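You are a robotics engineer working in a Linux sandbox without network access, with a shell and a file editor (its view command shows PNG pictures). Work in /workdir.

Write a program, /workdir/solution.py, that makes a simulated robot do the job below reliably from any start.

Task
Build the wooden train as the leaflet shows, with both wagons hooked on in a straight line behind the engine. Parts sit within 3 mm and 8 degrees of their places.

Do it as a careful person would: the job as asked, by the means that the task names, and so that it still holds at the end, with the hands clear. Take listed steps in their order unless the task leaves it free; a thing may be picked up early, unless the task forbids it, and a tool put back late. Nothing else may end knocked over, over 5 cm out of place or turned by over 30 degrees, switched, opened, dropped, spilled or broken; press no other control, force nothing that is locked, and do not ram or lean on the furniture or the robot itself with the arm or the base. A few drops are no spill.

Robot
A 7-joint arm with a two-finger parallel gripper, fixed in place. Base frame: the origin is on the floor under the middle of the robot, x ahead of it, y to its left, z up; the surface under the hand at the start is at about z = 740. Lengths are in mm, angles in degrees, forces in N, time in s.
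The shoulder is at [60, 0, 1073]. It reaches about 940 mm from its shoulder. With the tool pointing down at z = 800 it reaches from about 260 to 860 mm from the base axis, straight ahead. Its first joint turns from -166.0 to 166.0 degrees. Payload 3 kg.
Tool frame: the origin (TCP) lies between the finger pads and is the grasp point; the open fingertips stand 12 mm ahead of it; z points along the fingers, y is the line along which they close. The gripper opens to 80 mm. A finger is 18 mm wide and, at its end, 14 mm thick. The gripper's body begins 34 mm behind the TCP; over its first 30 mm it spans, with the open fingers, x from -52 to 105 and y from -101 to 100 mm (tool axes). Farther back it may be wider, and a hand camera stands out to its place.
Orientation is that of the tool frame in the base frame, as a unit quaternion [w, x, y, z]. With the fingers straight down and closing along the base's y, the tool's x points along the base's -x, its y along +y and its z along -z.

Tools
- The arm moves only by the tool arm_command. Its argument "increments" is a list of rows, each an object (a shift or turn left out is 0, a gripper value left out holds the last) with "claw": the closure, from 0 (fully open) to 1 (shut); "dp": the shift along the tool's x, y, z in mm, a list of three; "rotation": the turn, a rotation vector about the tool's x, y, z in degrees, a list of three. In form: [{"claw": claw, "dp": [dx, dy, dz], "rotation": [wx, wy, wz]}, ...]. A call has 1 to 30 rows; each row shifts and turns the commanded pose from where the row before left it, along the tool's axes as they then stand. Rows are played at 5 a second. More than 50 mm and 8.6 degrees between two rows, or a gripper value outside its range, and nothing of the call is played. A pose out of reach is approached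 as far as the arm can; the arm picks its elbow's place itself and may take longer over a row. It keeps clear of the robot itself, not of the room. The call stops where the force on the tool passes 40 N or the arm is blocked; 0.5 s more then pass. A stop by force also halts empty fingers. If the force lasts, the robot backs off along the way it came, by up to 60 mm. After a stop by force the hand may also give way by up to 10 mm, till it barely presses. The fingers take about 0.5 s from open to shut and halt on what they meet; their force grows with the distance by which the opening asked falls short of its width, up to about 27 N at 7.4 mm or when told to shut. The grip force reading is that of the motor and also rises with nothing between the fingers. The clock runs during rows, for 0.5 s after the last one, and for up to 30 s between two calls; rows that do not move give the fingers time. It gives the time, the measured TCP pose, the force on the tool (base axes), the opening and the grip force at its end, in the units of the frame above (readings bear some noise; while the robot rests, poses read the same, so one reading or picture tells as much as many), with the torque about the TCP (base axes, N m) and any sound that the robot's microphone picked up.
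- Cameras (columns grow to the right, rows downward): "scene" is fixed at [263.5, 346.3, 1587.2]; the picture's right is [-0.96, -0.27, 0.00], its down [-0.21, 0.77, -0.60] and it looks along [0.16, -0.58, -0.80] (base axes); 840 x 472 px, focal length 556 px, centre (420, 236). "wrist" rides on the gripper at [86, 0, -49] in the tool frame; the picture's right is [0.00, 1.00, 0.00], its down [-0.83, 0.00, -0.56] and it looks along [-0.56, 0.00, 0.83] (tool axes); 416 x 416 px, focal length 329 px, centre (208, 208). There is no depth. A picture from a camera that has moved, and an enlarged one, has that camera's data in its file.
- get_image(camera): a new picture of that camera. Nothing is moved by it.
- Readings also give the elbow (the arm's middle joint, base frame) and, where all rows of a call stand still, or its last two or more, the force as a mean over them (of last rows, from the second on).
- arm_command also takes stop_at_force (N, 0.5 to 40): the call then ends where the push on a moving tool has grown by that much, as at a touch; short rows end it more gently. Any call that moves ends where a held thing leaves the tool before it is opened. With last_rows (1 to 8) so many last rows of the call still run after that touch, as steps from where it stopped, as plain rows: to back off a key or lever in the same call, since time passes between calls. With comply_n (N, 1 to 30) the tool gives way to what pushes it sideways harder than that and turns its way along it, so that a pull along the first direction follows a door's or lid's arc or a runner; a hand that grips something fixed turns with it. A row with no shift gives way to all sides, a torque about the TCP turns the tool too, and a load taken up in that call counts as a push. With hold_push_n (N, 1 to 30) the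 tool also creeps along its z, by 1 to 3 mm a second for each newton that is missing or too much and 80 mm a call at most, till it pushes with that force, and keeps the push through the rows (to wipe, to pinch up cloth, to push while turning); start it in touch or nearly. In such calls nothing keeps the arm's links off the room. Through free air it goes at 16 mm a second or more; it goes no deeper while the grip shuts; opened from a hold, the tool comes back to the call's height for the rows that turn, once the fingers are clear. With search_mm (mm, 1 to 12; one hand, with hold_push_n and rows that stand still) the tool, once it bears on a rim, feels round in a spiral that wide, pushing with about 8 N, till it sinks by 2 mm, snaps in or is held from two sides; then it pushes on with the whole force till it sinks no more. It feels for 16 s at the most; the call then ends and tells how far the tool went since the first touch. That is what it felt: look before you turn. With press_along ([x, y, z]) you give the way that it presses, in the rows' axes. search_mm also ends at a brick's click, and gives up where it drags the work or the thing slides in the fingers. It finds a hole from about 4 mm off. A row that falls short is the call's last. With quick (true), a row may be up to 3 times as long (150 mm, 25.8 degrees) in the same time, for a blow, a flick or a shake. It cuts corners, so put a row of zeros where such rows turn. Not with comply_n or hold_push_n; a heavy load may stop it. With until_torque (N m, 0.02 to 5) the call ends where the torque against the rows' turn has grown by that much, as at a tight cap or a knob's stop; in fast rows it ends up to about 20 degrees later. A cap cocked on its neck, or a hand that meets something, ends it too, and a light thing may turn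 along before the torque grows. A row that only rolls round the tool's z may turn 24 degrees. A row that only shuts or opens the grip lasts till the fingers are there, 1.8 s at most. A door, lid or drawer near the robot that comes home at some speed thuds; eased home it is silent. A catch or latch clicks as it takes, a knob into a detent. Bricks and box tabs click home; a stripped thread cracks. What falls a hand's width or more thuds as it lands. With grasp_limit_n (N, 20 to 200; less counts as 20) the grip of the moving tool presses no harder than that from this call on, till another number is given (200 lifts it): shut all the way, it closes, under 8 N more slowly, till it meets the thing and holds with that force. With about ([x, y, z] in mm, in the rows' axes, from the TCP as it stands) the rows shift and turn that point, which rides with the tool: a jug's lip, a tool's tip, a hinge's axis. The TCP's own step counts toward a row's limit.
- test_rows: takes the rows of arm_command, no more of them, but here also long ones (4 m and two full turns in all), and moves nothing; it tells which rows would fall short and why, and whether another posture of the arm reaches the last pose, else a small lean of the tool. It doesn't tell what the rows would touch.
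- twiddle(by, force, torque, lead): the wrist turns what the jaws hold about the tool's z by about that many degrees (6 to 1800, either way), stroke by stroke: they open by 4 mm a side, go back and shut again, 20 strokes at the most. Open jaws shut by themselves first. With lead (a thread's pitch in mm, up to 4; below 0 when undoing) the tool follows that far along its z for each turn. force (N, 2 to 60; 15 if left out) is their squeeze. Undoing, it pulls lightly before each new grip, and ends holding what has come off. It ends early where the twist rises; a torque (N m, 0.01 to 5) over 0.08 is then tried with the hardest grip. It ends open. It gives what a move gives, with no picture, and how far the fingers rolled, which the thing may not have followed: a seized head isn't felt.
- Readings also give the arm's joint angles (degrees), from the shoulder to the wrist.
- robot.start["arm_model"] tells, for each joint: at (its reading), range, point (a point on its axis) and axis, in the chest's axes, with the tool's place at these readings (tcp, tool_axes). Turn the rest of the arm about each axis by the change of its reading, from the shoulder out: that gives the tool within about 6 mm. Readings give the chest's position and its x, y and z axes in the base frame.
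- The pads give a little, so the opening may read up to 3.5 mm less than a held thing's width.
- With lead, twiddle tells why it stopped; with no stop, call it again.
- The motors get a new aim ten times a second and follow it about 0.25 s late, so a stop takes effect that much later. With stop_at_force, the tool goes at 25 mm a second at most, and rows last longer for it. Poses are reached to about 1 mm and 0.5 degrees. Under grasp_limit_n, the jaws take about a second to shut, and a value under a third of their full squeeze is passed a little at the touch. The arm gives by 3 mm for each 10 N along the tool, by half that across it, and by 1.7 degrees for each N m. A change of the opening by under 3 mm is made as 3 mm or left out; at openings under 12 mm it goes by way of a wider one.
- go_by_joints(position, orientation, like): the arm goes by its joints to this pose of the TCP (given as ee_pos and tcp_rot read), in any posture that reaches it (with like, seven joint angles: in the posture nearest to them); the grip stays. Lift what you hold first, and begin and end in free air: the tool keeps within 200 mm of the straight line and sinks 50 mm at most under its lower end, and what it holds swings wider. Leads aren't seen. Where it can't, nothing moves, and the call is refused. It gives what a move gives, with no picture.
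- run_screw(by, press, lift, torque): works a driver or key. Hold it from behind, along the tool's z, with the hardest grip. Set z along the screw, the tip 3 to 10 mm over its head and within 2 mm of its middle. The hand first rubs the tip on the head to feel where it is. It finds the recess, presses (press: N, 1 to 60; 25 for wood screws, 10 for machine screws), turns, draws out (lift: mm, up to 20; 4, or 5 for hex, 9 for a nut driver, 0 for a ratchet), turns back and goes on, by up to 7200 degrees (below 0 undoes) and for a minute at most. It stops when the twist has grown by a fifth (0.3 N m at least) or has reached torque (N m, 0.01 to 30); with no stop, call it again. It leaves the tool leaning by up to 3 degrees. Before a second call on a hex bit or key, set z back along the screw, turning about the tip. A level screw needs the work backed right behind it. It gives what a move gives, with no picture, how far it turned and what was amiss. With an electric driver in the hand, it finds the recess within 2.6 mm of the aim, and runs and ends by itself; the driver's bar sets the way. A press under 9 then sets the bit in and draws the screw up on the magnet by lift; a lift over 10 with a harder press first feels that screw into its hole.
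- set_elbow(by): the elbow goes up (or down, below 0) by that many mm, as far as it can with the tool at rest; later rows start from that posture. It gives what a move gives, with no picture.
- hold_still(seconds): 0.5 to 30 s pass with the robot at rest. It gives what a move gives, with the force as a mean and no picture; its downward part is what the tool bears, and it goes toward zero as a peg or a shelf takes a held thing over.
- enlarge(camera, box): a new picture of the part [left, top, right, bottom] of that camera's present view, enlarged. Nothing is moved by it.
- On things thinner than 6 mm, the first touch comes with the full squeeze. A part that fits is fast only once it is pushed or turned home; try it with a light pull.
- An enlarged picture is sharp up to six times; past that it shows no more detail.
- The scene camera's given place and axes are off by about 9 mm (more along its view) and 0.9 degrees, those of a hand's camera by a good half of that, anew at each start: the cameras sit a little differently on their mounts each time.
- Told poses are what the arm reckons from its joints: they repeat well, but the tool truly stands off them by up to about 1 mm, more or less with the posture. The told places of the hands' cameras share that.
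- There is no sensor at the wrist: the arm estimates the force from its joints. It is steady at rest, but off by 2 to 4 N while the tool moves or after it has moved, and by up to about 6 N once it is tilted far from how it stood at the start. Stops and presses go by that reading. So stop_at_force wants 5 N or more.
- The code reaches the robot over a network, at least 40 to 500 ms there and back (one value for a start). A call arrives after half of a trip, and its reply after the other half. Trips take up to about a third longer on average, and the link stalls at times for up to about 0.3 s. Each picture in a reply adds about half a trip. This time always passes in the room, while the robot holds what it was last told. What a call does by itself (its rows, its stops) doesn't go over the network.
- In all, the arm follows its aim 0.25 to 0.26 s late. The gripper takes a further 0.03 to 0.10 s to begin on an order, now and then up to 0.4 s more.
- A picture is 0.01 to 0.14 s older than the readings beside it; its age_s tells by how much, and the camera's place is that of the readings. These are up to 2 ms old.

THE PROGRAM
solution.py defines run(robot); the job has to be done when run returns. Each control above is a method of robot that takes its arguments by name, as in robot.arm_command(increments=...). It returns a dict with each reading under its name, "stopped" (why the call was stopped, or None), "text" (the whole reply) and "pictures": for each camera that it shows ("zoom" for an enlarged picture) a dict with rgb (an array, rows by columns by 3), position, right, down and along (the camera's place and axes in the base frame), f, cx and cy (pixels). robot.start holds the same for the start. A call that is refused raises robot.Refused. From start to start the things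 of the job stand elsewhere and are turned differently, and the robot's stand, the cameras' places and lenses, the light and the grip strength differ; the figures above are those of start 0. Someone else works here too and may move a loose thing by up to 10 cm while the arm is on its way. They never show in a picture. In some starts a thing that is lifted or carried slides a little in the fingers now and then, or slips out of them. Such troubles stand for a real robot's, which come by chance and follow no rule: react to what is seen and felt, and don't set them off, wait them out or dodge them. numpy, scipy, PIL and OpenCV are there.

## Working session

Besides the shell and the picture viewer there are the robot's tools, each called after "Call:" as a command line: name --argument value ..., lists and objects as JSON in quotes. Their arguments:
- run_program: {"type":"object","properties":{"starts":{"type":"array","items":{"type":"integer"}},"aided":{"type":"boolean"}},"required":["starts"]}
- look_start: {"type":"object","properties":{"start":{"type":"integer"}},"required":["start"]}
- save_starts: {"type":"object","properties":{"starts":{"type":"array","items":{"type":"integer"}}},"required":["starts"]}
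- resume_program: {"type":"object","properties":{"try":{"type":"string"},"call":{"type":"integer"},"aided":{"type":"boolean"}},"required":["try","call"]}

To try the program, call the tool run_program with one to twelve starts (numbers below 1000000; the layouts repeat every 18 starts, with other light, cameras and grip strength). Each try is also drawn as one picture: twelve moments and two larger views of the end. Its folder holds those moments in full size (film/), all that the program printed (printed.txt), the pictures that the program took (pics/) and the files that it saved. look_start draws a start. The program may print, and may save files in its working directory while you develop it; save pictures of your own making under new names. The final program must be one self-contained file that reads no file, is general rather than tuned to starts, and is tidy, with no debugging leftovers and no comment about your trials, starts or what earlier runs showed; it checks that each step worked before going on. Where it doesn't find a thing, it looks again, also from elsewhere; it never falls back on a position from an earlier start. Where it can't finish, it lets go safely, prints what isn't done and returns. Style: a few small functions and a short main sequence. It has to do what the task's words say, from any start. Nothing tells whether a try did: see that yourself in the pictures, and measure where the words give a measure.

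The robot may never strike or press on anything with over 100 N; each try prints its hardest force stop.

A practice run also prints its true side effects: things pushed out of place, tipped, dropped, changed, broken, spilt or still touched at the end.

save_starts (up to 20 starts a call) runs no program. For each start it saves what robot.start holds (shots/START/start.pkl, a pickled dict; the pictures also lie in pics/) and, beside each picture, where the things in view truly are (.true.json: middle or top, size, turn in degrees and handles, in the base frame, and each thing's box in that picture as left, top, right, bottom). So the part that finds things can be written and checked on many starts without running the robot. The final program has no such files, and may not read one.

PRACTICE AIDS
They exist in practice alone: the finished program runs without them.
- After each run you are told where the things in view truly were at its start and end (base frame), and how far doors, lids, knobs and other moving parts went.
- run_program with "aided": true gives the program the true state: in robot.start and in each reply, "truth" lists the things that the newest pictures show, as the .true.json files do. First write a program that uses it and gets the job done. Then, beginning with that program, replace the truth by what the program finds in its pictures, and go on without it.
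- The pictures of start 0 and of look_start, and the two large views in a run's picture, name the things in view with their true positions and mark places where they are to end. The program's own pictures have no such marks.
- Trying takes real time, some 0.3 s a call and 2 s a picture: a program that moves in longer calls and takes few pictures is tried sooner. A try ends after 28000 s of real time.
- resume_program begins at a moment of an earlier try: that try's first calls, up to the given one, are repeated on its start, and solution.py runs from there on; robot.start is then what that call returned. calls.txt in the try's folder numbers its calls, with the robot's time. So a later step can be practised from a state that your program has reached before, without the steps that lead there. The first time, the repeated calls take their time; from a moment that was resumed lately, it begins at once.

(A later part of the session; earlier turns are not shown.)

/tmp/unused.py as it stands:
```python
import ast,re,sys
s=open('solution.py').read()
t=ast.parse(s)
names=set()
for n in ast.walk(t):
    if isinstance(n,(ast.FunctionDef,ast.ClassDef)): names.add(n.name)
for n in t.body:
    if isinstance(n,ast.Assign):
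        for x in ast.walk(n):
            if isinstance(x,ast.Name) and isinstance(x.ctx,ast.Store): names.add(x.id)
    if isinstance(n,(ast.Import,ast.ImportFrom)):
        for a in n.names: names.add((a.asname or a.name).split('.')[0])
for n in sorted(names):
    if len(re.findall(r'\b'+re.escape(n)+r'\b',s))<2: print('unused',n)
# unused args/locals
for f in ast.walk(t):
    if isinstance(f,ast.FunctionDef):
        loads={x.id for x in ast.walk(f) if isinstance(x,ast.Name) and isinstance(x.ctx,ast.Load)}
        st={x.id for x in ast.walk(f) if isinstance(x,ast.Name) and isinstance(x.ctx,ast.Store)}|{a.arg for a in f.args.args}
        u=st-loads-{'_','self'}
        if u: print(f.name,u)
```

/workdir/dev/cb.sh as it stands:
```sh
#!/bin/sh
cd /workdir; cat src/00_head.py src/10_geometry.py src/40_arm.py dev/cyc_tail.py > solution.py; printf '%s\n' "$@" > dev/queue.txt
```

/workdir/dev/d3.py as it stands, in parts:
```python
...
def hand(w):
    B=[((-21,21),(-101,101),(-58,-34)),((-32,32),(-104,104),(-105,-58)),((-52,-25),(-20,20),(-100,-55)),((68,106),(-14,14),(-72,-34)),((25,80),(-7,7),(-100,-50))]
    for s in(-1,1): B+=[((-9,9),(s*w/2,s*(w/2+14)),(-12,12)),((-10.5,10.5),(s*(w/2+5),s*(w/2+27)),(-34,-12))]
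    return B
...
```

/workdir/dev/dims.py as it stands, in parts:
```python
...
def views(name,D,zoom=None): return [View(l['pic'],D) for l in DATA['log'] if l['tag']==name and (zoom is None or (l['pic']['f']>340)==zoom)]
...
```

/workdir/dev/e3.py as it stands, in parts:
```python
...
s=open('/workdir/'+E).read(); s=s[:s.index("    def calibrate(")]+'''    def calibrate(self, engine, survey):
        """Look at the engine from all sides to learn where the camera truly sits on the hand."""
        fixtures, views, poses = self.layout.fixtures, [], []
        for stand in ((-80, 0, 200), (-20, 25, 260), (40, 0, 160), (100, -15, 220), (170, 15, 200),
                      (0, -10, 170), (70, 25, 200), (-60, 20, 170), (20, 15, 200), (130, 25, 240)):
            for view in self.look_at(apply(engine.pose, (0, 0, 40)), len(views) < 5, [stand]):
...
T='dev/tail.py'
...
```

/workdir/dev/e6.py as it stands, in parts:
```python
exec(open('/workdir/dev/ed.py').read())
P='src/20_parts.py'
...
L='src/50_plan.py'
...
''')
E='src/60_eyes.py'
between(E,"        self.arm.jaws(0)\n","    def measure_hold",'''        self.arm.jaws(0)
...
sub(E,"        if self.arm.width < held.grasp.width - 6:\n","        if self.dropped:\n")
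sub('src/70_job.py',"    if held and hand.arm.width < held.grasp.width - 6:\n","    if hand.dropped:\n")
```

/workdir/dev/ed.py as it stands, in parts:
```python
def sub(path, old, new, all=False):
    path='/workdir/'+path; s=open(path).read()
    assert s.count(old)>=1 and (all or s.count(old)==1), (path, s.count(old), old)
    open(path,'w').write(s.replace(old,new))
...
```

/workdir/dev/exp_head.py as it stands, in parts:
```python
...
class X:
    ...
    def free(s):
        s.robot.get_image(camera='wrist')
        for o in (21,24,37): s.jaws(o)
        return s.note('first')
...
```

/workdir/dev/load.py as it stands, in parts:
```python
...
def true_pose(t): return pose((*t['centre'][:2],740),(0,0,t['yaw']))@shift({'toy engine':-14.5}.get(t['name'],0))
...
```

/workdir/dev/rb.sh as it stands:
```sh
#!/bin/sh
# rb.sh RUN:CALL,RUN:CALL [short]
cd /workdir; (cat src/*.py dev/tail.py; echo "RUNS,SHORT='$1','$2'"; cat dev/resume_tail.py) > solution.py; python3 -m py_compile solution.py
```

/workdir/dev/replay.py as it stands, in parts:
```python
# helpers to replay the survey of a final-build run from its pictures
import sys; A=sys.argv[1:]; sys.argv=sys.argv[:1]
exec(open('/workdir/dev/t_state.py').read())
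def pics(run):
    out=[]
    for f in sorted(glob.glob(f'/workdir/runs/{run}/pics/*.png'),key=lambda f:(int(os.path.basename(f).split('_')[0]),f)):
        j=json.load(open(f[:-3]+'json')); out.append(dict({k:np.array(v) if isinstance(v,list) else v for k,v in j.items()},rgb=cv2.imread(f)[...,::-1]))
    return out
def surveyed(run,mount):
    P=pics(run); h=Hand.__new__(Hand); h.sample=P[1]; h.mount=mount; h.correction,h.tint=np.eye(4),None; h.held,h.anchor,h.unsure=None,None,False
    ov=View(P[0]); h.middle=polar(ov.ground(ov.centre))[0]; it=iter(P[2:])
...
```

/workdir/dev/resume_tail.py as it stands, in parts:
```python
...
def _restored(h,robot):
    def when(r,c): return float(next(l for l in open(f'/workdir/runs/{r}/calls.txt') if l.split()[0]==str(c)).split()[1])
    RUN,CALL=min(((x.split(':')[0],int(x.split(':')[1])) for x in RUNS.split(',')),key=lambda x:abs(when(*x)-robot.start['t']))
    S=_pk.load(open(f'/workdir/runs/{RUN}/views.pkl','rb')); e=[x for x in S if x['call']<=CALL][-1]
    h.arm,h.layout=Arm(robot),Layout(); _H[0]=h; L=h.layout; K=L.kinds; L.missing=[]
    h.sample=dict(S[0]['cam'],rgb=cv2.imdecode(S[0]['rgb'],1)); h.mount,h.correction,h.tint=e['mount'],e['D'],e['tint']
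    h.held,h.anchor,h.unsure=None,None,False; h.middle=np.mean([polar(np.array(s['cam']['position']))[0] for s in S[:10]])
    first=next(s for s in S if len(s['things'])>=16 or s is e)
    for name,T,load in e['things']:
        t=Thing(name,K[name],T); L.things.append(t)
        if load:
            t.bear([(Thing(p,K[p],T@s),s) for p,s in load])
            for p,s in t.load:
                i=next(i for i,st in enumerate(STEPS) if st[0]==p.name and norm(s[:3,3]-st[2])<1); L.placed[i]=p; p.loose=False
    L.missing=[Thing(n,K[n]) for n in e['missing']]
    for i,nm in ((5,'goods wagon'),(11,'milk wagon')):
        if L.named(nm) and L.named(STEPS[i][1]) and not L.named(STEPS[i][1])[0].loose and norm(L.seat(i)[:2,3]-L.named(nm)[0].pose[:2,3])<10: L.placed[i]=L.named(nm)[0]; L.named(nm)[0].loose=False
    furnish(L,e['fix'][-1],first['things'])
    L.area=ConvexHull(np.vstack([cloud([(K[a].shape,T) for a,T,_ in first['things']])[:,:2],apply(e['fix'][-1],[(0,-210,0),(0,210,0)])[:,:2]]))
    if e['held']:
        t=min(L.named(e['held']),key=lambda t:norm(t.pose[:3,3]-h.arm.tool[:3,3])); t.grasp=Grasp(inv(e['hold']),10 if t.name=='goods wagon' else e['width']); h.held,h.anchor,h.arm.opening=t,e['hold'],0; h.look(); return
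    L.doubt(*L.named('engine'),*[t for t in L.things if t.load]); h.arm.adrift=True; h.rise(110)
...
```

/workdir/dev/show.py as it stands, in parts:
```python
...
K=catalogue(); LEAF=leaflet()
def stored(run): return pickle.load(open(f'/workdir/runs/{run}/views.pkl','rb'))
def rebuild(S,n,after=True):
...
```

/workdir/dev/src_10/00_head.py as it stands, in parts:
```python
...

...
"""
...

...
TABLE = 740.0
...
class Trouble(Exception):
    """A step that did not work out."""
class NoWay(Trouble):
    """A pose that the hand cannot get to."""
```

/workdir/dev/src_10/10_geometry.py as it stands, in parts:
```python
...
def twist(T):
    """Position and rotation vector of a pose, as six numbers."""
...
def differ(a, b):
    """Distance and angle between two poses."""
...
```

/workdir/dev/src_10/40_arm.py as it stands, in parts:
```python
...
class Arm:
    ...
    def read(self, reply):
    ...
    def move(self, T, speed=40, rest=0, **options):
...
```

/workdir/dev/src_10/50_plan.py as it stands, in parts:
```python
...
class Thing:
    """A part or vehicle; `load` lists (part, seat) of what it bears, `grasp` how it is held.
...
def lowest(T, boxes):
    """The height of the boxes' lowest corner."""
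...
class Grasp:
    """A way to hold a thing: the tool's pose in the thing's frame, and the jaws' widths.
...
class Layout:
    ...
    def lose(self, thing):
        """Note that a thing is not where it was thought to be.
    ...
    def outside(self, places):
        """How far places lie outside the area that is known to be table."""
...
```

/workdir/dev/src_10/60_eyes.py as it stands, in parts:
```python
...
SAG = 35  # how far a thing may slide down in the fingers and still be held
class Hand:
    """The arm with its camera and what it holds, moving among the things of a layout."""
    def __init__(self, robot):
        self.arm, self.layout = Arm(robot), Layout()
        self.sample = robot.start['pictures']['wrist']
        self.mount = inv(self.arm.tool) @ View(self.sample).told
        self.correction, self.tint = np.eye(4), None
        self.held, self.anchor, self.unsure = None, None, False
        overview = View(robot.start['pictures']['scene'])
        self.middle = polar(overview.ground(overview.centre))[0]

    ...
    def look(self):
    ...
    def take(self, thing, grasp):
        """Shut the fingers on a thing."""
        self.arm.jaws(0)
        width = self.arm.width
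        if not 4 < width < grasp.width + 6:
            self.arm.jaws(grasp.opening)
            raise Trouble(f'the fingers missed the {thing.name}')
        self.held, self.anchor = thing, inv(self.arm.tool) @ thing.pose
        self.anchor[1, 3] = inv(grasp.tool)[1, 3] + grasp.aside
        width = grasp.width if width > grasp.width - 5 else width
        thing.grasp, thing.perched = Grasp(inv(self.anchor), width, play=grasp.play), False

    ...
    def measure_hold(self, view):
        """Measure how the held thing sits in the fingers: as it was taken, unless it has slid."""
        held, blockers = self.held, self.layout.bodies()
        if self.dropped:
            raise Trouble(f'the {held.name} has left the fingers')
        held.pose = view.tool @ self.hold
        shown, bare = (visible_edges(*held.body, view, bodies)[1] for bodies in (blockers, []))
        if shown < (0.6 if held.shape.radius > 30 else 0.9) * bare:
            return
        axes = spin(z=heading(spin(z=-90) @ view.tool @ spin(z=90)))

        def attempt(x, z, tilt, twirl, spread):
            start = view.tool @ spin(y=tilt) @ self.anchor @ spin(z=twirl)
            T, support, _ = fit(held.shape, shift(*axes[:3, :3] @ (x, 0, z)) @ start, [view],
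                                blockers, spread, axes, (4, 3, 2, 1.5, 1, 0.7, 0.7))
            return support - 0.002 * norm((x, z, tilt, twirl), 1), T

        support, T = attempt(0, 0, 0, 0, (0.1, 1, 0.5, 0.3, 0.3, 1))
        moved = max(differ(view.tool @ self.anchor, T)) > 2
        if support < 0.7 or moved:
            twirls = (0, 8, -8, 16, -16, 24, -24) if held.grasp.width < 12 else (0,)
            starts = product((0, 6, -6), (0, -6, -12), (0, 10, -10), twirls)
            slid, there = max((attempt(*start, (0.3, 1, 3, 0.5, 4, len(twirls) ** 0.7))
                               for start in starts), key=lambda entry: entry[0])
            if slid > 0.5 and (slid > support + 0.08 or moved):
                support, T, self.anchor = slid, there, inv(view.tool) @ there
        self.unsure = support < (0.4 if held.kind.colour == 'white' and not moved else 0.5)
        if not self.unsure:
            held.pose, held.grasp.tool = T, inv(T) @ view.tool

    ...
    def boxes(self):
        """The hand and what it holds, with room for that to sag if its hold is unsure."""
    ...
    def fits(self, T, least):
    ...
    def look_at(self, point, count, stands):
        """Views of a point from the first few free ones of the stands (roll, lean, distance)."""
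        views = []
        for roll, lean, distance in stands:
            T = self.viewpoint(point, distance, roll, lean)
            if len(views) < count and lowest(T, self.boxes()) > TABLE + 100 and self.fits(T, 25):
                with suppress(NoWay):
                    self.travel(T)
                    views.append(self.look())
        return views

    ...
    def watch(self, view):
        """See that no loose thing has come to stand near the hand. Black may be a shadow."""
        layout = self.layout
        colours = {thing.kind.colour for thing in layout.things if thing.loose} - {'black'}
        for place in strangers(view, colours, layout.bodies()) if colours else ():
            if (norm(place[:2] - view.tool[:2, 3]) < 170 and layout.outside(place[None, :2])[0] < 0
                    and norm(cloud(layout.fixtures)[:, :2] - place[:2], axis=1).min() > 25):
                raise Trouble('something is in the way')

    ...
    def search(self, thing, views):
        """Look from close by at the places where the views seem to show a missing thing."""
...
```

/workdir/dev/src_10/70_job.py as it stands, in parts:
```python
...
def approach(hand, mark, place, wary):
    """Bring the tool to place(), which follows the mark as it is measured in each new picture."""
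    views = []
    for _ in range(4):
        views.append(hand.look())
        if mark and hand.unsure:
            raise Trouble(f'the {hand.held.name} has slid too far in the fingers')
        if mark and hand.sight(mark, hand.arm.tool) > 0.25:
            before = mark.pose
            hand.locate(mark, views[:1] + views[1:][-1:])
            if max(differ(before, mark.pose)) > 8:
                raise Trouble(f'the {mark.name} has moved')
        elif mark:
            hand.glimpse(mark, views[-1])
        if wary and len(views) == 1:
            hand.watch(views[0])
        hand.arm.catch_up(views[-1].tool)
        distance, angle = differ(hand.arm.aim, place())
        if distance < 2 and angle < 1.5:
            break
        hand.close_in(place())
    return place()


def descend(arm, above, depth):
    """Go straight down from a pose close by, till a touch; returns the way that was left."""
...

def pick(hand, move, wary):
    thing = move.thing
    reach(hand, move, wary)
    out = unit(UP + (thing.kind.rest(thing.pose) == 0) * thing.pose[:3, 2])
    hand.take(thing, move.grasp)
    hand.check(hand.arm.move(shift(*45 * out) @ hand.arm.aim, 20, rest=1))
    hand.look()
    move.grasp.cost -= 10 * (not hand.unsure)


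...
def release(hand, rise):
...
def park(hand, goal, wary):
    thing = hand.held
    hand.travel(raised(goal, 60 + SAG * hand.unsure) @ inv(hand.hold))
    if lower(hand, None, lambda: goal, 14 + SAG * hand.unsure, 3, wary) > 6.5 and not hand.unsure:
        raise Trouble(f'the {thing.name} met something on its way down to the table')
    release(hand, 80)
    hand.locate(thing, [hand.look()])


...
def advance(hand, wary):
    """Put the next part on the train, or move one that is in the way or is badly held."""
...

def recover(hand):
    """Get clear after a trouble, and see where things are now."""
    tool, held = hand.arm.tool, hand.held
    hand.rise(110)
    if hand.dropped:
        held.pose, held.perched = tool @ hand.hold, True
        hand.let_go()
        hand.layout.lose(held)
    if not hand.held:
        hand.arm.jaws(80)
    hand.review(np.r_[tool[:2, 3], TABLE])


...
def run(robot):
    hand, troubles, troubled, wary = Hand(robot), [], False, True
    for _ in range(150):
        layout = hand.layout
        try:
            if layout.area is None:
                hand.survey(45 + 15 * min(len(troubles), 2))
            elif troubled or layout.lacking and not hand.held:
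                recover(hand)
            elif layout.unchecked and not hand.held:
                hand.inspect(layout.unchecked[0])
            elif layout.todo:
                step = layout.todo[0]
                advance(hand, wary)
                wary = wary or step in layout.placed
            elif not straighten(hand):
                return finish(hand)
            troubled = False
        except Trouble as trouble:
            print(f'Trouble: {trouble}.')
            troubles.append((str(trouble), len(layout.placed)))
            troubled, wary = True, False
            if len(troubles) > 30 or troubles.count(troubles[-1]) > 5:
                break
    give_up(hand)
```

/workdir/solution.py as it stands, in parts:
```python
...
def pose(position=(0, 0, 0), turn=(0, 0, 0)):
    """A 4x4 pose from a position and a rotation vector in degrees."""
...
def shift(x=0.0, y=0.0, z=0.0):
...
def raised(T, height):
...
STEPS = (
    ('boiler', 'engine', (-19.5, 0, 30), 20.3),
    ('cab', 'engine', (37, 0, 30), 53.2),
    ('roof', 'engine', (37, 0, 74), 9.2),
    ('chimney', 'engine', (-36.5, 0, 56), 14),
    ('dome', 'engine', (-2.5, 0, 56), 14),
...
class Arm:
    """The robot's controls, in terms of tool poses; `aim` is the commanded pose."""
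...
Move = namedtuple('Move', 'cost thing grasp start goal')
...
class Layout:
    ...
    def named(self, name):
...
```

```bash
cd /workdir; rm -rf dev/src_11; cp -r src dev/src_11; cat > /tmp/e5.py <<'E'
exec(open('/workdir/dev/ed.py').read())
sub('src/00_head.py','''    """A pose that the hand cannot get to."""
''','''    """A pose that the hand cannot get to."""


class InTheWay(Trouble):
    """Something that stands where the table was thought to be free."""
''')
sub('src/60_eyes.py','''        self.held, self.anchor, self.unsure = None, None, False
        overview''','''        self.held, self.anchor, self.grip, self.unsure = None, None, None, False
        overview''')
sub('src/60_eyes.py','''        self.held, self.anchor = thing, inv(self.arm.tool) @ thing.pose
''','''        self.held, self.anchor, self.grip = thing, inv(self.arm.tool) @ thing.pose, width
''')
sub('src/60_eyes.py','''        """Measure how the held thing sits in the fingers: as it was taken, unless it has slid."""
''','''        """Measure how the held thing sits in the fingers: as it was taken, unless it has slid.

        Once it has slid far, or does not show as it should, the hold stays unsure.
        """
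''')
sub('src/60_eyes.py','''        held.pose = view.tool @ self.hold
        shown, bare''','''        held.pose, taken = view.tool @ self.hold, view.tool @ self.anchor
        self.unsure |= abs(self.arm.width - self.grip) > 2
        shown, bare''')
sub('src/60_eyes.py','''        if shown < (0.6 if''','''        if self.unsure or shown < (0.6 if''')
sub('src/60_eyes.py','''        moved = max(differ(view.tool @ self.anchor, T)) > 2
''','''        moved = max(differ(taken, T)) > 2
''')
sub('src/60_eyes.py','''product((0, 6, -6), (0, -6, -12), (0, 10, -10), twirls)''','''product((0, 6, -6), range(0, -SAG, -6), (0, 10, -10), twirls)''')
sub('src/60_eyes.py','''        self.unsure = support < (0.4 if held.kind.colour == 'white' and not moved else 0.5)
''','''        faint = held.kind.colour == 'white' and not moved
        self.unsure = support < (0.4 if faint else 0.5) or differ(taken, T)[0] > 17
''')
sub('src/60_eyes.py','''            if len(views) < count and lowest(T, self.boxes()) > TABLE + 100 and self.fits(T, 25):
''','''            if self.held and self.layout.outside(T[None, :2, 3])[0] > -30:
                continue
            if len(views) < count and lowest(T, self.boxes()) > TABLE + 100 and self.fits(T, 25):
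''')
sub('src/60_eyes.py','''        """Views of a point from the first few free ones of the stands (roll, lean, distance)."""
''','''        """Views of a point from the first few free ones of the stands (roll, lean, distance).

        What is held stays over the table.
        """
''')
sub('src/60_eyes.py','''        layout = self.layout
        colours = {thing.kind.colour for thing in layout.things if thing.loose} - {'black'}
''','''        layout, unclear = self.layout, {'black', self.unsure and self.held.kind.colour}
        colours = {thing.kind.colour for thing in layout.things if thing.loose} - unclear
''')
sub('src/60_eyes.py','''raise Trouble('something is in the way')''','''raise InTheWay('something is in the way')''')
sub('src/70_job.py','''def pick(hand, move, wary):
    thing = move.thing
''','''def pick(hand, move, wary):
    """Lift a thing. If it slides, it is set straight back down, unless that has been tried."""
    thing, perched = move.thing, move.thing.perched
''')
sub('src/70_job.py','''    hand.look()
    move.grasp.cost -= 10 * (not hand.unsure)
''','''    hand.look()
    if not hand.unsure:
        move.grasp.cost -= 10
    elif wary and not perched:
        descend(hand.arm, hand.arm.aim, 48)
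        thing.pose = move.start
        release(hand, 80)
        raise Trouble(f'the {thing.name} has slid in the fingers')
''')
sub('src/70_job.py','''raise Trouble(f'the {thing.name} met something on its way down to the table')''','''raise InTheWay(f'the {thing.name} met something on its way down to the table')''')
sub('src/70_job.py','''def recover(hand):
    """Get clear after a trouble, and see where things are now."""
''','''def recover(hand, trouble=None):
    """Get clear after a trouble, and see where things are now.

    What is held is put down first, unless it is in doubt where there is room for it.
    """
''')
sub('src/70_job.py','''        hand.layout.lose(held)
    if not hand.held:
''','''        hand.layout.lose(held)
    elif held and not hand.layout.lacking and not isinstance(trouble, InTheWay):
        advance(hand, True)
    if not hand.held:
''')
sub('src/70_job.py','''    hand, troubles, troubled, wary = Hand(robot), [], False, True
''','''    hand, troubles, pending, wary = Hand(robot), [], None, True
''')
sub('src/70_job.py','''            elif troubled or layout.lacking and not hand.held:
                recover(hand)
''','''            elif pending or layout.lacking and not hand.held:
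                recover(hand, pending)
''')
sub('src/70_job.py','''            troubled = False
''','''            pending = None
''')
sub('src/70_job.py','''            troubled, wary = True, False
''','''            pending, wary = trouble, False
''')
sub('dev/resume_tail.py','''h.held,h.anchor,h.arm.opening=t,e['hold'],0;''','''h.held,h.anchor,h.arm.opening,h.grip=t,e['hold'],0,t.grasp.width;''')
E
python3 /tmp/e5.py; cat > /tmp/t15.py <<'E'
import sys,re; part=int(sys.argv[1]); sys.argv=sys.argv[:1]
exec(open('/workdir/dev/t_state.py').read())
cnt=0
for f in sorted(glob.glob('runs/08[5-9]_*/log.txt')+glob.glob('runs/091_*/log.txt'))[part::2]:
    run=f.split('/')[1]; ns=[(int(m[1]),'SLID' in l,float(m[2])) for l in open(f) for m in [re.search(r'hold v(\d+).*sup ([\d.]+)/.* n (\d+)',l)] if m and int(m[3])>1 and float(m[2])>0.47]
    if not ns: continue
    S=stored(run)
    for n,slid,sup in ns:
        view,B,H,e=rebuild(S,n,False); nx=S[min(n,len(S)-1)]
        if e['held']=='goods wagon' and n%3: continue
        h=Hand.__new__(Hand); h.layout=type('L',(),dict(bodies=lambda s:B))(); h.held=Thing(e['held'],K[e['held']]); h.anchor=e['hold']; h.unsure=False; h.grip=e['width']
        h.arm=type('A',(),dict(width=e['width'],opening=0))(); h.held.grasp=Grasp(inv(e['hold']),e['width'])
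        h.measure_hold(view); cnt+=1
        d=differ(h.hold,nx['hold']) if nx['held']==e['held'] else (0,0)
        if h.unsure or d[0]>2.5: print(run,n,e['held'],slid,sup,h.unsure,np.round(d,1),twist(inv(e['hold'])@h.anchor).round(1),flush=True)
print('checked',cnt)
E
(timeout 560 python3 /tmp/t15.py 0 > /tmp/a.txt 2>&1 & timeout 560 python3 /tmp/t15.py 1 > /tmp/b.txt 2>&1; wait); cat /tmp/a.txt /tmp/b.txt
```

```text
checked 57
088_start103 65 dome True 0.78 False [2.8 0.7] [ 0.  0.  0. -0.  0. -0.]
091_start114 102 white ring True 0.8 False [2.9 3.8] [ 0. -0.  0. -0. -0. -0.]
checked 79
```

```bash
cd /workdir; cat > /tmp/t16.py <<'E'
exec(open('/workdir/dev/replay.py').read())
run='093_start127'; mount=stored('089_start109')[0]['mount']
h,P=surveyed(run,mount); L=h.layout
first=[(t.name,t.pose,[]) for t in L.things]
E=true_pose(dict(centre=(564,-138),yaw=-80,name='toy engine')); G=pose((585,-276,740),(0,0,-81))
load=lambda c:[(s[0],shift(*s[2])) for s in STEPS if s[1]==c and 'wagon' not in s[0]]
things=[('engine',E,load('engine')),('goods wagon',G,load('goods wagon'))]+[x for x in first if x[0] in('milk wagon','churn','lamp','spare plank')]
print([(n,T[:2,3].round().tolist()) for n,T,_ in things], (inv(E)@G)[:3,3])
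def ent(call,th,p): return dict(call=call,things=th,missing=[],held=None,mount=mount,D=h.correction,tint=h.tint,fix=[T for _,T in L.fixtures],cam={k:x for k,x in p.items() if k!='rgb'},rgb=cv2.imencode('.png',p['rgb'])[1])
pickle.dump([ent(2+i,first,P[i]) for i in range(10)]+[ent(316,things,P[120])],open(f'/workdir/runs/{run}/views.pkl','wb'))
E
timeout 500 python3 /tmp/t16.py; dev/rb.sh 093_start127:319; cat >> solution.py <<'E'
_rise,_adv=Hand.rise,advance
def _skip(h,x): Hand.rise=_rise
Hand.rise=_skip
def advance(hand,wary):
    global advance,reach
    advance=_adv; L=hand.layout; t=min(L.named('churn'),key=lambda t:norm(t.pose[:2,3]-(570,-458)))
    tool=raised(hand.arm.tool,-45); g=Grasp(inv(t.pose)@tool,26); move=Move(0,t,g,t.pose,None)
    r,tk,mv=reach,Hand.take,Arm.move
    def take(h,thing,grasp):
        global reach
        reach,Hand.take=r,tk; h.arm.opening=0; h.held,h.anchor,h.grip=thing,inv(tool)@thing.pose,25; thing.grasp=g
    def once(*a,**k): Arm.move=mv
    reach,Hand.take,Arm.move=(lambda *a:None),take,once
    pick(hand,move,wary)
_init2=Hand.__init__
def _i(h,r): _init2(h,r); h.layout.unchecked=[]; h.arm.adrift=False
Hand.__init__=_i
E
python3 -m py_compile solution.py
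```

```text
[('engine', [561.0, -124.0]), ('goods wagon', [585.0, -276.0]), ('milk wagon', [453.0, -586.0]), ('spare plank', [591.0, 76.0]), ('churn', [345.0, -289.0]), ('churn', [571.0, -460.0]), ('churn', [512.0, -425.0]), ('lamp', [677.0, -336.0])] [154.05008165  -3.2824857    0.        ]
```

Call:
resume_program --try "093_start127" --call 319

```text
start 127: the program ran to its end; ended at 1400 s after 400 calls; force stops 0; side effects: none; picture: runs/094_start127/film.png
truly, at the start (base frame, mm): toy engine middle [564.0, -131.0, 787.0], turned -80.0 degrees; red boiler block middle [585.0, 196.0, 760.0], turned -171.0 degrees; black chimney middle [445.0, -56.0, 762.0], turned 53.0 degrees; yellow steam dome middle [596.0, -280.0, 757.0], turned 13.0 degrees; yellow cab block middle [678.0, -183.0, 762.0], turned 176.0 degrees; black cab roof middle [396.0, 166.0, 748.0], turned 176.0 degrees; goods wagon middle [677.0, -534.0, 788.0], turned -110.0 degrees; orange long block middle [669.0, -24.0, 751.0], turned -9.0 degrees; white round block middle [415.0, -293.0, 751.0], turned -163.0 degrees; teal long block middle [391.0, 15.0, 751.0], turned -89.0 degrees; yellow round block middle [387.0, -413.0, 751.0], turned 122.0 degrees; green plank middle [348.0, -139.0, 746.0], turned -106.0 degrees; milk wagon middle [453.0, -585.0, 767.0], turned -59.0 degrees; toy milk churn middle [512.0, -421.0, 763.0], turned -13.0 degrees; toy milk churn middle [347.0, -288.0, 763.0], turned 157.0 degrees; toy milk churn middle [570.0, -458.0, 763.0], turned 34.0 degrees
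truly, at the end (base frame, mm): toy engine middle [564.0, -137.0, 787.0], turned -80.0 degrees; red boiler block middle [558.0, -104.0, 790.0], turned 101.0 degrees; black chimney middle [555.0, -87.0, 818.0], turned 109.0 degrees; yellow steam dome middle [561.0, -121.0, 813.0], turned 26.0 degrees; yellow cab block middle [567.0, -159.0, 792.0], turned 100.0 degrees; black cab roof middle [567.0, -159.0, 821.0], turned 100.0 degrees; goods wagon middle [584.0, -276.0, 788.0], turned -82.0 degrees; orange long block middle [581.0, -257.0, 781.0], turned 98.0 degrees; white round block middle [590.0, -312.0, 781.0], turned 179.0 degrees; teal long block middle [586.0, -295.0, 803.0], turned -81.0 degrees; yellow round block middle [579.0, -239.0, 803.0], turned 149.0 degrees; green plank middle [584.0, -275.0, 820.0], turned -81.0 degrees; milk wagon middle [606.0, -429.0, 767.0], turned -82.0 degrees; toy milk churn middle [601.0, -392.0, 793.0], turned -12.0 degrees; toy milk churn middle [611.0, -466.0, 793.0], turned 157.0 degrees; toy milk churn middle [605.0, -429.0, 793.0], turned 36.0 degrees
Trouble: the churn has slid in the fingers.
Trouble: the arm stopped: stopped in row 5: the held thing left the tool; the commanded pose is now the measured one.
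Trouble: the churn has slid in the fingers.
Trouble: the chimney is not in its seat.
The dome leans by 8.6 degrees.
The dome leans by 5.6 degrees.
The chimney leans by 7.8 degrees.
The dome leans by 5.6 degrees.
The chimney leans by 2.4 degrees.
The train is built.
done 16 real 639 cpu 98 ['11:the churn has slid in the fingers', '11:the arm stopped: stopped in row 5: the held thing ', '12:the churn has slid in the fingers', 'chimney gone', 'd!', 'dok', 'c!', 'dok']
['cok']
```

```bash
cd /workdir && cat dev/build.sh && dev/build.sh final && python3 /tmp/unused.py; awk 'length>100' solution.py; wc solution.py; ls src; grep -n "def review" -A45 solution.py
```

```text
#!/bin/sh
# dev/build.sh [final]
cd /workdir
if [ "$1" = final ]; then cat src/*.py > solution.py; else cat src/*.py dev/tail.py > solution.py; fi
python3 -m py_compile solution.py
unused run
  2323  14045 111431 solution.py
00_head.py
10_geometry.py
20_parts.py
25_steps.py
30_vision.py
35_find.py
40_arm.py
50_plan.py
60_eyes.py
70_job.py
2025:    def review(self, point):
2026-        """Look round a point, and then farther afield, till every part is accounted for.
2027-
2028-        A long search is left for when the hand is empty.
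2029-        """
2030-        layout, views = self.layout, []
2031-        for span in (0, 45, 75):
2032-            views += self.sweep(span) if span else self.look_at(point, 3, (
2033-                (0, 15, 340), (70, 20, 340), (-70, 20, 340), (0, 0, 340), (140, 30, 340)))
2034-            for thing in [t for t in layout.things if t is not self.held]:
2035-                blockers = layout.bodies(thing)
2036-                frees = [open_pixels(view, blockers) for view in views]
2037-                score, shown = likeness(thing.kind.colour, *thing.body, views, frees, blockers)
2038-                if thing.perched or shown > 0.5 and score < 0.55:
2039-                    layout.lose(thing)
2040-            for thing in list(layout.missing):
2041-                self.search(thing, views)
2042-            for thing in [t for t in layout.lacking if span and not t.load]:
2043-                self.search_anyhow(thing, views)
2044-            if not layout.lacking or span and self.held:
2045-                return
2046-        raise Trouble(f'cannot find: {", ".join(thing.name for thing in layout.lacking)}')
2047-
2048-
2049-# ---------------------------------------------------------------- the job
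2050-
2051-def approach(hand, mark, place, wary):
2052-    """Bring the tool to place(), which follows the mark as it is measured in each new picture."""
2053-    views = []
2054-    for _ in range(4):
2055-        views.append(hand.look())
2056-        if mark and hand.unsure:
2057-            raise Trouble(f'the {hand.held.name} has slid too far in the fingers')
2058-        if mark and hand.sight(mark, hand.arm.tool) > 0.25:
2059-            before = mark.pose
2060-            hand.locate(mark, views[:1] + views[1:][-1:])
2061-            if max(differ(before, mark.pose)) > 8:
2062-                raise Trouble(f'the {mark.name} has moved')
2063-        elif mark:
2064-            hand.glimpse(mark, views[-1])
2065-        if wary and len(views) == 1:
2066-            hand.watch(views[0])
2067-        hand.arm.catch_up(views[-1].tool)
2068-        distance, angle = differ(hand.arm.aim, place())
2069-        if distance < 2 and angle < 1.5:
2070-            break
```

```bash
cd /workdir && grep -n "def likeness" -A28 solution.py; grep -n "def look_at" -A40 solution.py; grep -n "def search(" -A40 solution.py; grep -n "def sweep" -A25 solution.py
```

```text
468:    def likeness(reference, *widths):
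469-        return smooth * np.exp(-np.sum(((small - reference) / widths) ** 2, 2) / 2) + 1e-12
470-
471-    mean = np.r_[tint, 0]
472-    for widths in ((0.03, 0.03, 99), (0.03, 0.03, 0.5), (0.03, 0.03, 0.3)):
473-        mean = np.average(small.reshape(-1, 3), 0, likeness(mean, *widths).ravel())
474-    field, gate = mean, likeness(mean, 0.04, 0.04, 0.3) > 0.1
475-    for _ in range(2):
476-        weight = gate * likeness(field, 0.04, 0.04, 0.25)
477-        mixed = cv2.GaussianBlur(np.dstack([small * weight[..., None], weight]), (0, 0), 5)
478-        field = (mixed[..., :3] + 0.05 * mean) / (mixed[..., 3:] + 0.05)
479-    return cv2.resize(field.astype(np.float32), tone.shape[1::-1])
480-
481-
482-def colour_maps(rgb, tint):
483-    """For each of COLOURS, how well each pixel matches it (0 to 1)."""
484-    tone = tones(rgb)
485-    x, y, level = cv2.split(tone - table_tone(tone, tint))
486-    strength, hue = cv2.cartToPolar(x, y, angleInDegrees=True)
487-    bluish = -0.7 * (x + y)
488-
489-    def band(low, high, least, soft=8):
490-        off = np.abs(wrap(hue - (low + high) / 2)) - (high - low) / 2
491-        return ramp(off, soft, 0) * ramp(strength, 0.6 * least, least)
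492-
493-    pale = ramp(strength, 0.55, 0.4)
494-    white = np.maximum(ramp(bluish, 0.04, 0.09) * ramp(level, -0.6, -0.35), ramp(level, 0.15, 0.3))
495-    dark = np.maximum(ramp(level, -0.6, -0.9), ramp(bluish, 0.03, 0.08) * ramp(level, -0.2, -0.45))
496-    maps = {'table': ramp(strength, 0.12, 0.06) * ramp(np.abs(level + 0.3), 0.7, 0.5),
--
900:def likeness(colour, shape, T, views, frees, blockers):
901-    """How well edges and colours agree with a pose (0 to 1), and how many views' worth show it."""
902-    total, shown = 0.0, 1e-6
903-    for view, free in zip(views, frees):
904-        if overlap(colour, shape, T, view, free)[1] > 0.3:
905-            near, support, _ = fit(shape, T, [view], blockers, flat(2, 1), reaches=(4, 2.5, 1.2))
906-            match, shows = overlap(colour, shape, near, view, free)
907-            total, shown = total + shows ** 2 * (match + support) / 2, shown + shows ** 2
908-    return total / shown, shown
909-
910-
911-def flat(slide, turn):
912-    """The spread of a thing that rests on the table."""
913-    return slide, slide, 0.01, 0.01, 0.01, turn
914-
915-
916-def find(thing, views, blockers, rests=(np.eye(4),), hints=()):
917-    """Poses at which a thing shows in the views, with their likeness, the best first."""
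918-    frees, found = [open_pixels(view, blockers) for view in views], []
919-    for view, free in zip(views, frees):
920-        for T in chain(*[guesses(thing, rest, view, free) for rest in rests], hints):
921-            if any(score > 0.75 and norm(twist(inv(T) @ other)) < 20 for score, other in found):
922-                continue
923-            T, support, _ = fit(thing.shape, T, [view], blockers, flat(5, 6), reaches=ROUGH)
924-            if support > 0.5 and overlap(thing.kind.colour, thing.shape, T, view, free)[0] > 0.3:
925-                score, shown = likeness(thing.kind.colour, thing.shape, T, views, frees, blockers)
926-                found.append((score * min(1, 0.5 + shown), T))
927-    return sorted(found, key=lambda entry: -entry[0])
928-
1842:    def look_at(self, point, count, stands):
1843-        """Views of a point from the first few free ones of the stands (roll, lean, distance).
1844-
1845-        What is held stays over the table.
1846-        """
1847-        views = []
1848-        for roll, lean, distance in stands:
1849-            T = self.viewpoint(point, distance, roll, lean)
1850-            if self.held and self.layout.outside(T[None, :2, 3])[0] > -30:
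1851-                continue
1852-            if len(views) < count and lowest(T, self.boxes()) > TABLE + 100 and self.fits(T, 25):
1853-                with suppress(NoWay):
1854-                    self.travel(T)
1855-                    views.append(self.look())
1856-        return views
1857-
1858-    def locate(self, thing, views):
1859-        """Measure where a thing is, near to where it was."""
1860-        blockers = self.layout.bodies(thing)
1861-        if thing.perched:
1862-            score, T = presence(thing, thing.pose, views, blockers, (1, 1, 0.5, 1, 1, 1))
1863-        else:
1864-            score, T = standing(thing, views, blockers)
1865-        if score is not None and score < 0.52:
1866-            self.layout.lose(thing)
1867-            raise Trouble(f'the {thing.name} is not where it was')
1868-        thing.pose = right_way_up(thing.kind, T, views, blockers, 1)
1869-
1870-    def glimpse(self, thing, view):
1871-        """Refine the pose of a thing of which only a corner shows."""
1872-        T, support, _ = fit(*thing.body, [view], self.layout.bodies(thing), flat(1, 0.3),
1873-                            reaches=(3, 2, 1.5, 1))
1874-        if support > 0.7:
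1875-            thing.pose = T
1876-
1877-    def watch(self, view):
1878-        """See that no loose thing has come to stand near the hand. Black may be a shadow."""
1879-        layout, unclear = self.layout, {'black', self.unsure and self.held.kind.colour}
1880-        colours = {thing.kind.colour for thing in layout.things if thing.loose} - unclear
1881-        for place in strangers(view, colours, layout.bodies()) if colours else ():
1882-            if (norm(place[:2] - view.tool[:2, 3]) < 170 and layout.outside(place[None, :2])[0] < 0
1987:    def search(self, thing, views):
1988-        """Look from close by at the places where the views seem to show a missing thing."""
1989-        rests = thing.kind.rests
1990-        leads = [T for score, T in find(thing, views, self.layout.bodies(), rests) if score > 0.45]
1991-        for _ in range(2):
1992-            if leads:
1993-                place = apply(leads[0], thing.shape.centre)
1994-                if self.spot(thing, self.close_up(thing, place), rests, leads[:1]):
1995-                    return
1996-                leads = [T for T in leads if norm(apply(T, thing.shape.centre) - place) > 40]
1997-
1998-    def search_anyhow(self, thing, views):
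1999-        """Look for a missing part that lies on other things, or in an unusual way."""
2000-        layout, blockers = self.layout, self.layout.bodies()
2001-        places = np.vstack([cloud([t.body for t in layout.things if not t.grasp]) + 11 * UP,
2002-                            np.insert(layout.grid(-60), 2, TABLE + 20, 1)])
2003-        peak = colour_peak(thing.kind.colour, places, views, blockers)
2004-        near = np.vstack([places[norm(places - peak, axis=1) < 40], peak])
2005-        fits = list(askew(thing, near, self.close_up(thing, peak), blockers))
2006-        if fits:
2007-            layout.found(thing, max(fits, key=lambda entry: entry[0])[1], perched=True)
2008-
2009-    def survey(self, span):
2010-        """Find the leaflet and the parts."""
2011-        self.layout = layout = Layout()
2012-        views = self.sweep(span)
2013-        layout.fixtures[1:] = background(find_leaflet(leaflet(), views))
2014-        if not self.spot(layout.missing[0], views, [np.eye(4)]):
2015-            raise Trouble('cannot find the engine')
2016-        views += self.calibrate(layout.things[0], views)
2017-        stand = find_leaflet(leaflet(), views)
2018-        layout.fixtures[1:] = background(stand)
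2019-        for thing in list(layout.missing):
2020-            self.spot(thing, views, [np.eye(4)])
2021-        corners = apply(stand, [(0, -210, 0), (0, 210, 0)])
2022-        points = np.vstack([cloud([thing.body for thing in layout.things]), corners])
2023-        layout.area = ConvexHull(points[:, :2])
2024-
2025-    def review(self, point):
2026-        """Look round a point, and then farther afield, till every part is accounted for.
2027-
1936:    def sweep(self, span):
1937-        """Pictures of the table from high up, in two arcs round the base."""
1938-        side, pictures = (1 if polar(self.arm.aim[:3, 3])[0] < self.middle else -1), []
1939-        for radius, lean, step, way in ((400, -30, 25, side), (620, -14, 15, -side)):
1940-            for azimuth in np.linspace(-span, span, 1 + round(2 * span / step)):
1941-                T = hand_pose(self.middle + way * azimuth, radius, 1060, 0, lean)
1942-                if self.arm.aim[2, 3] < 1000:
1943-                    self.travel(T)
1944-                else:
1945-                    self.check(self.arm.jump(T))
1946-                pictures.append((self.arm.picture(), self.arm.width))
1947-        if self.tint is None:
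1948-            self.tint = commonest_tint([picture for picture, _ in pictures])
1949-        return [self.view(*entry) for entry in pictures]
1950-
1951-    def calibrate(self, engine, survey):
1952-        """Look at the engine from all sides to learn where the camera truly sits on the hand."""
1953-        fixtures, views, poses = self.layout.fixtures, [], []
1954-        for stand in ((-80, 0, 200), (-20, 25, 260), (40, 0, 160), (100, -15, 220), (170, 15, 200),
1955-                      (0, -10, 170), (70, 25, 200), (-60, 20, 170), (20, 15, 200), (130, 25, 240)):
1956-            for view in self.look_at(apply(engine.pose, (0, 0, 40)), len(views) < 5, [stand]):
1957-                rough = [T for T in guesses(engine, np.eye(4), view, open_pixels(view, fixtures))
1958-                         if max(differ(T, engine.pose)) < 30]
1959-                fits = [fit(engine.shape, T, [view], [], (5, 5, 3, 1, 1, 4), reaches=ROUGH)
1960-                        for T in rough + [engine.pose]]
1961-                T, support, _ = max(fits, key=lambda entry: entry[1])
```

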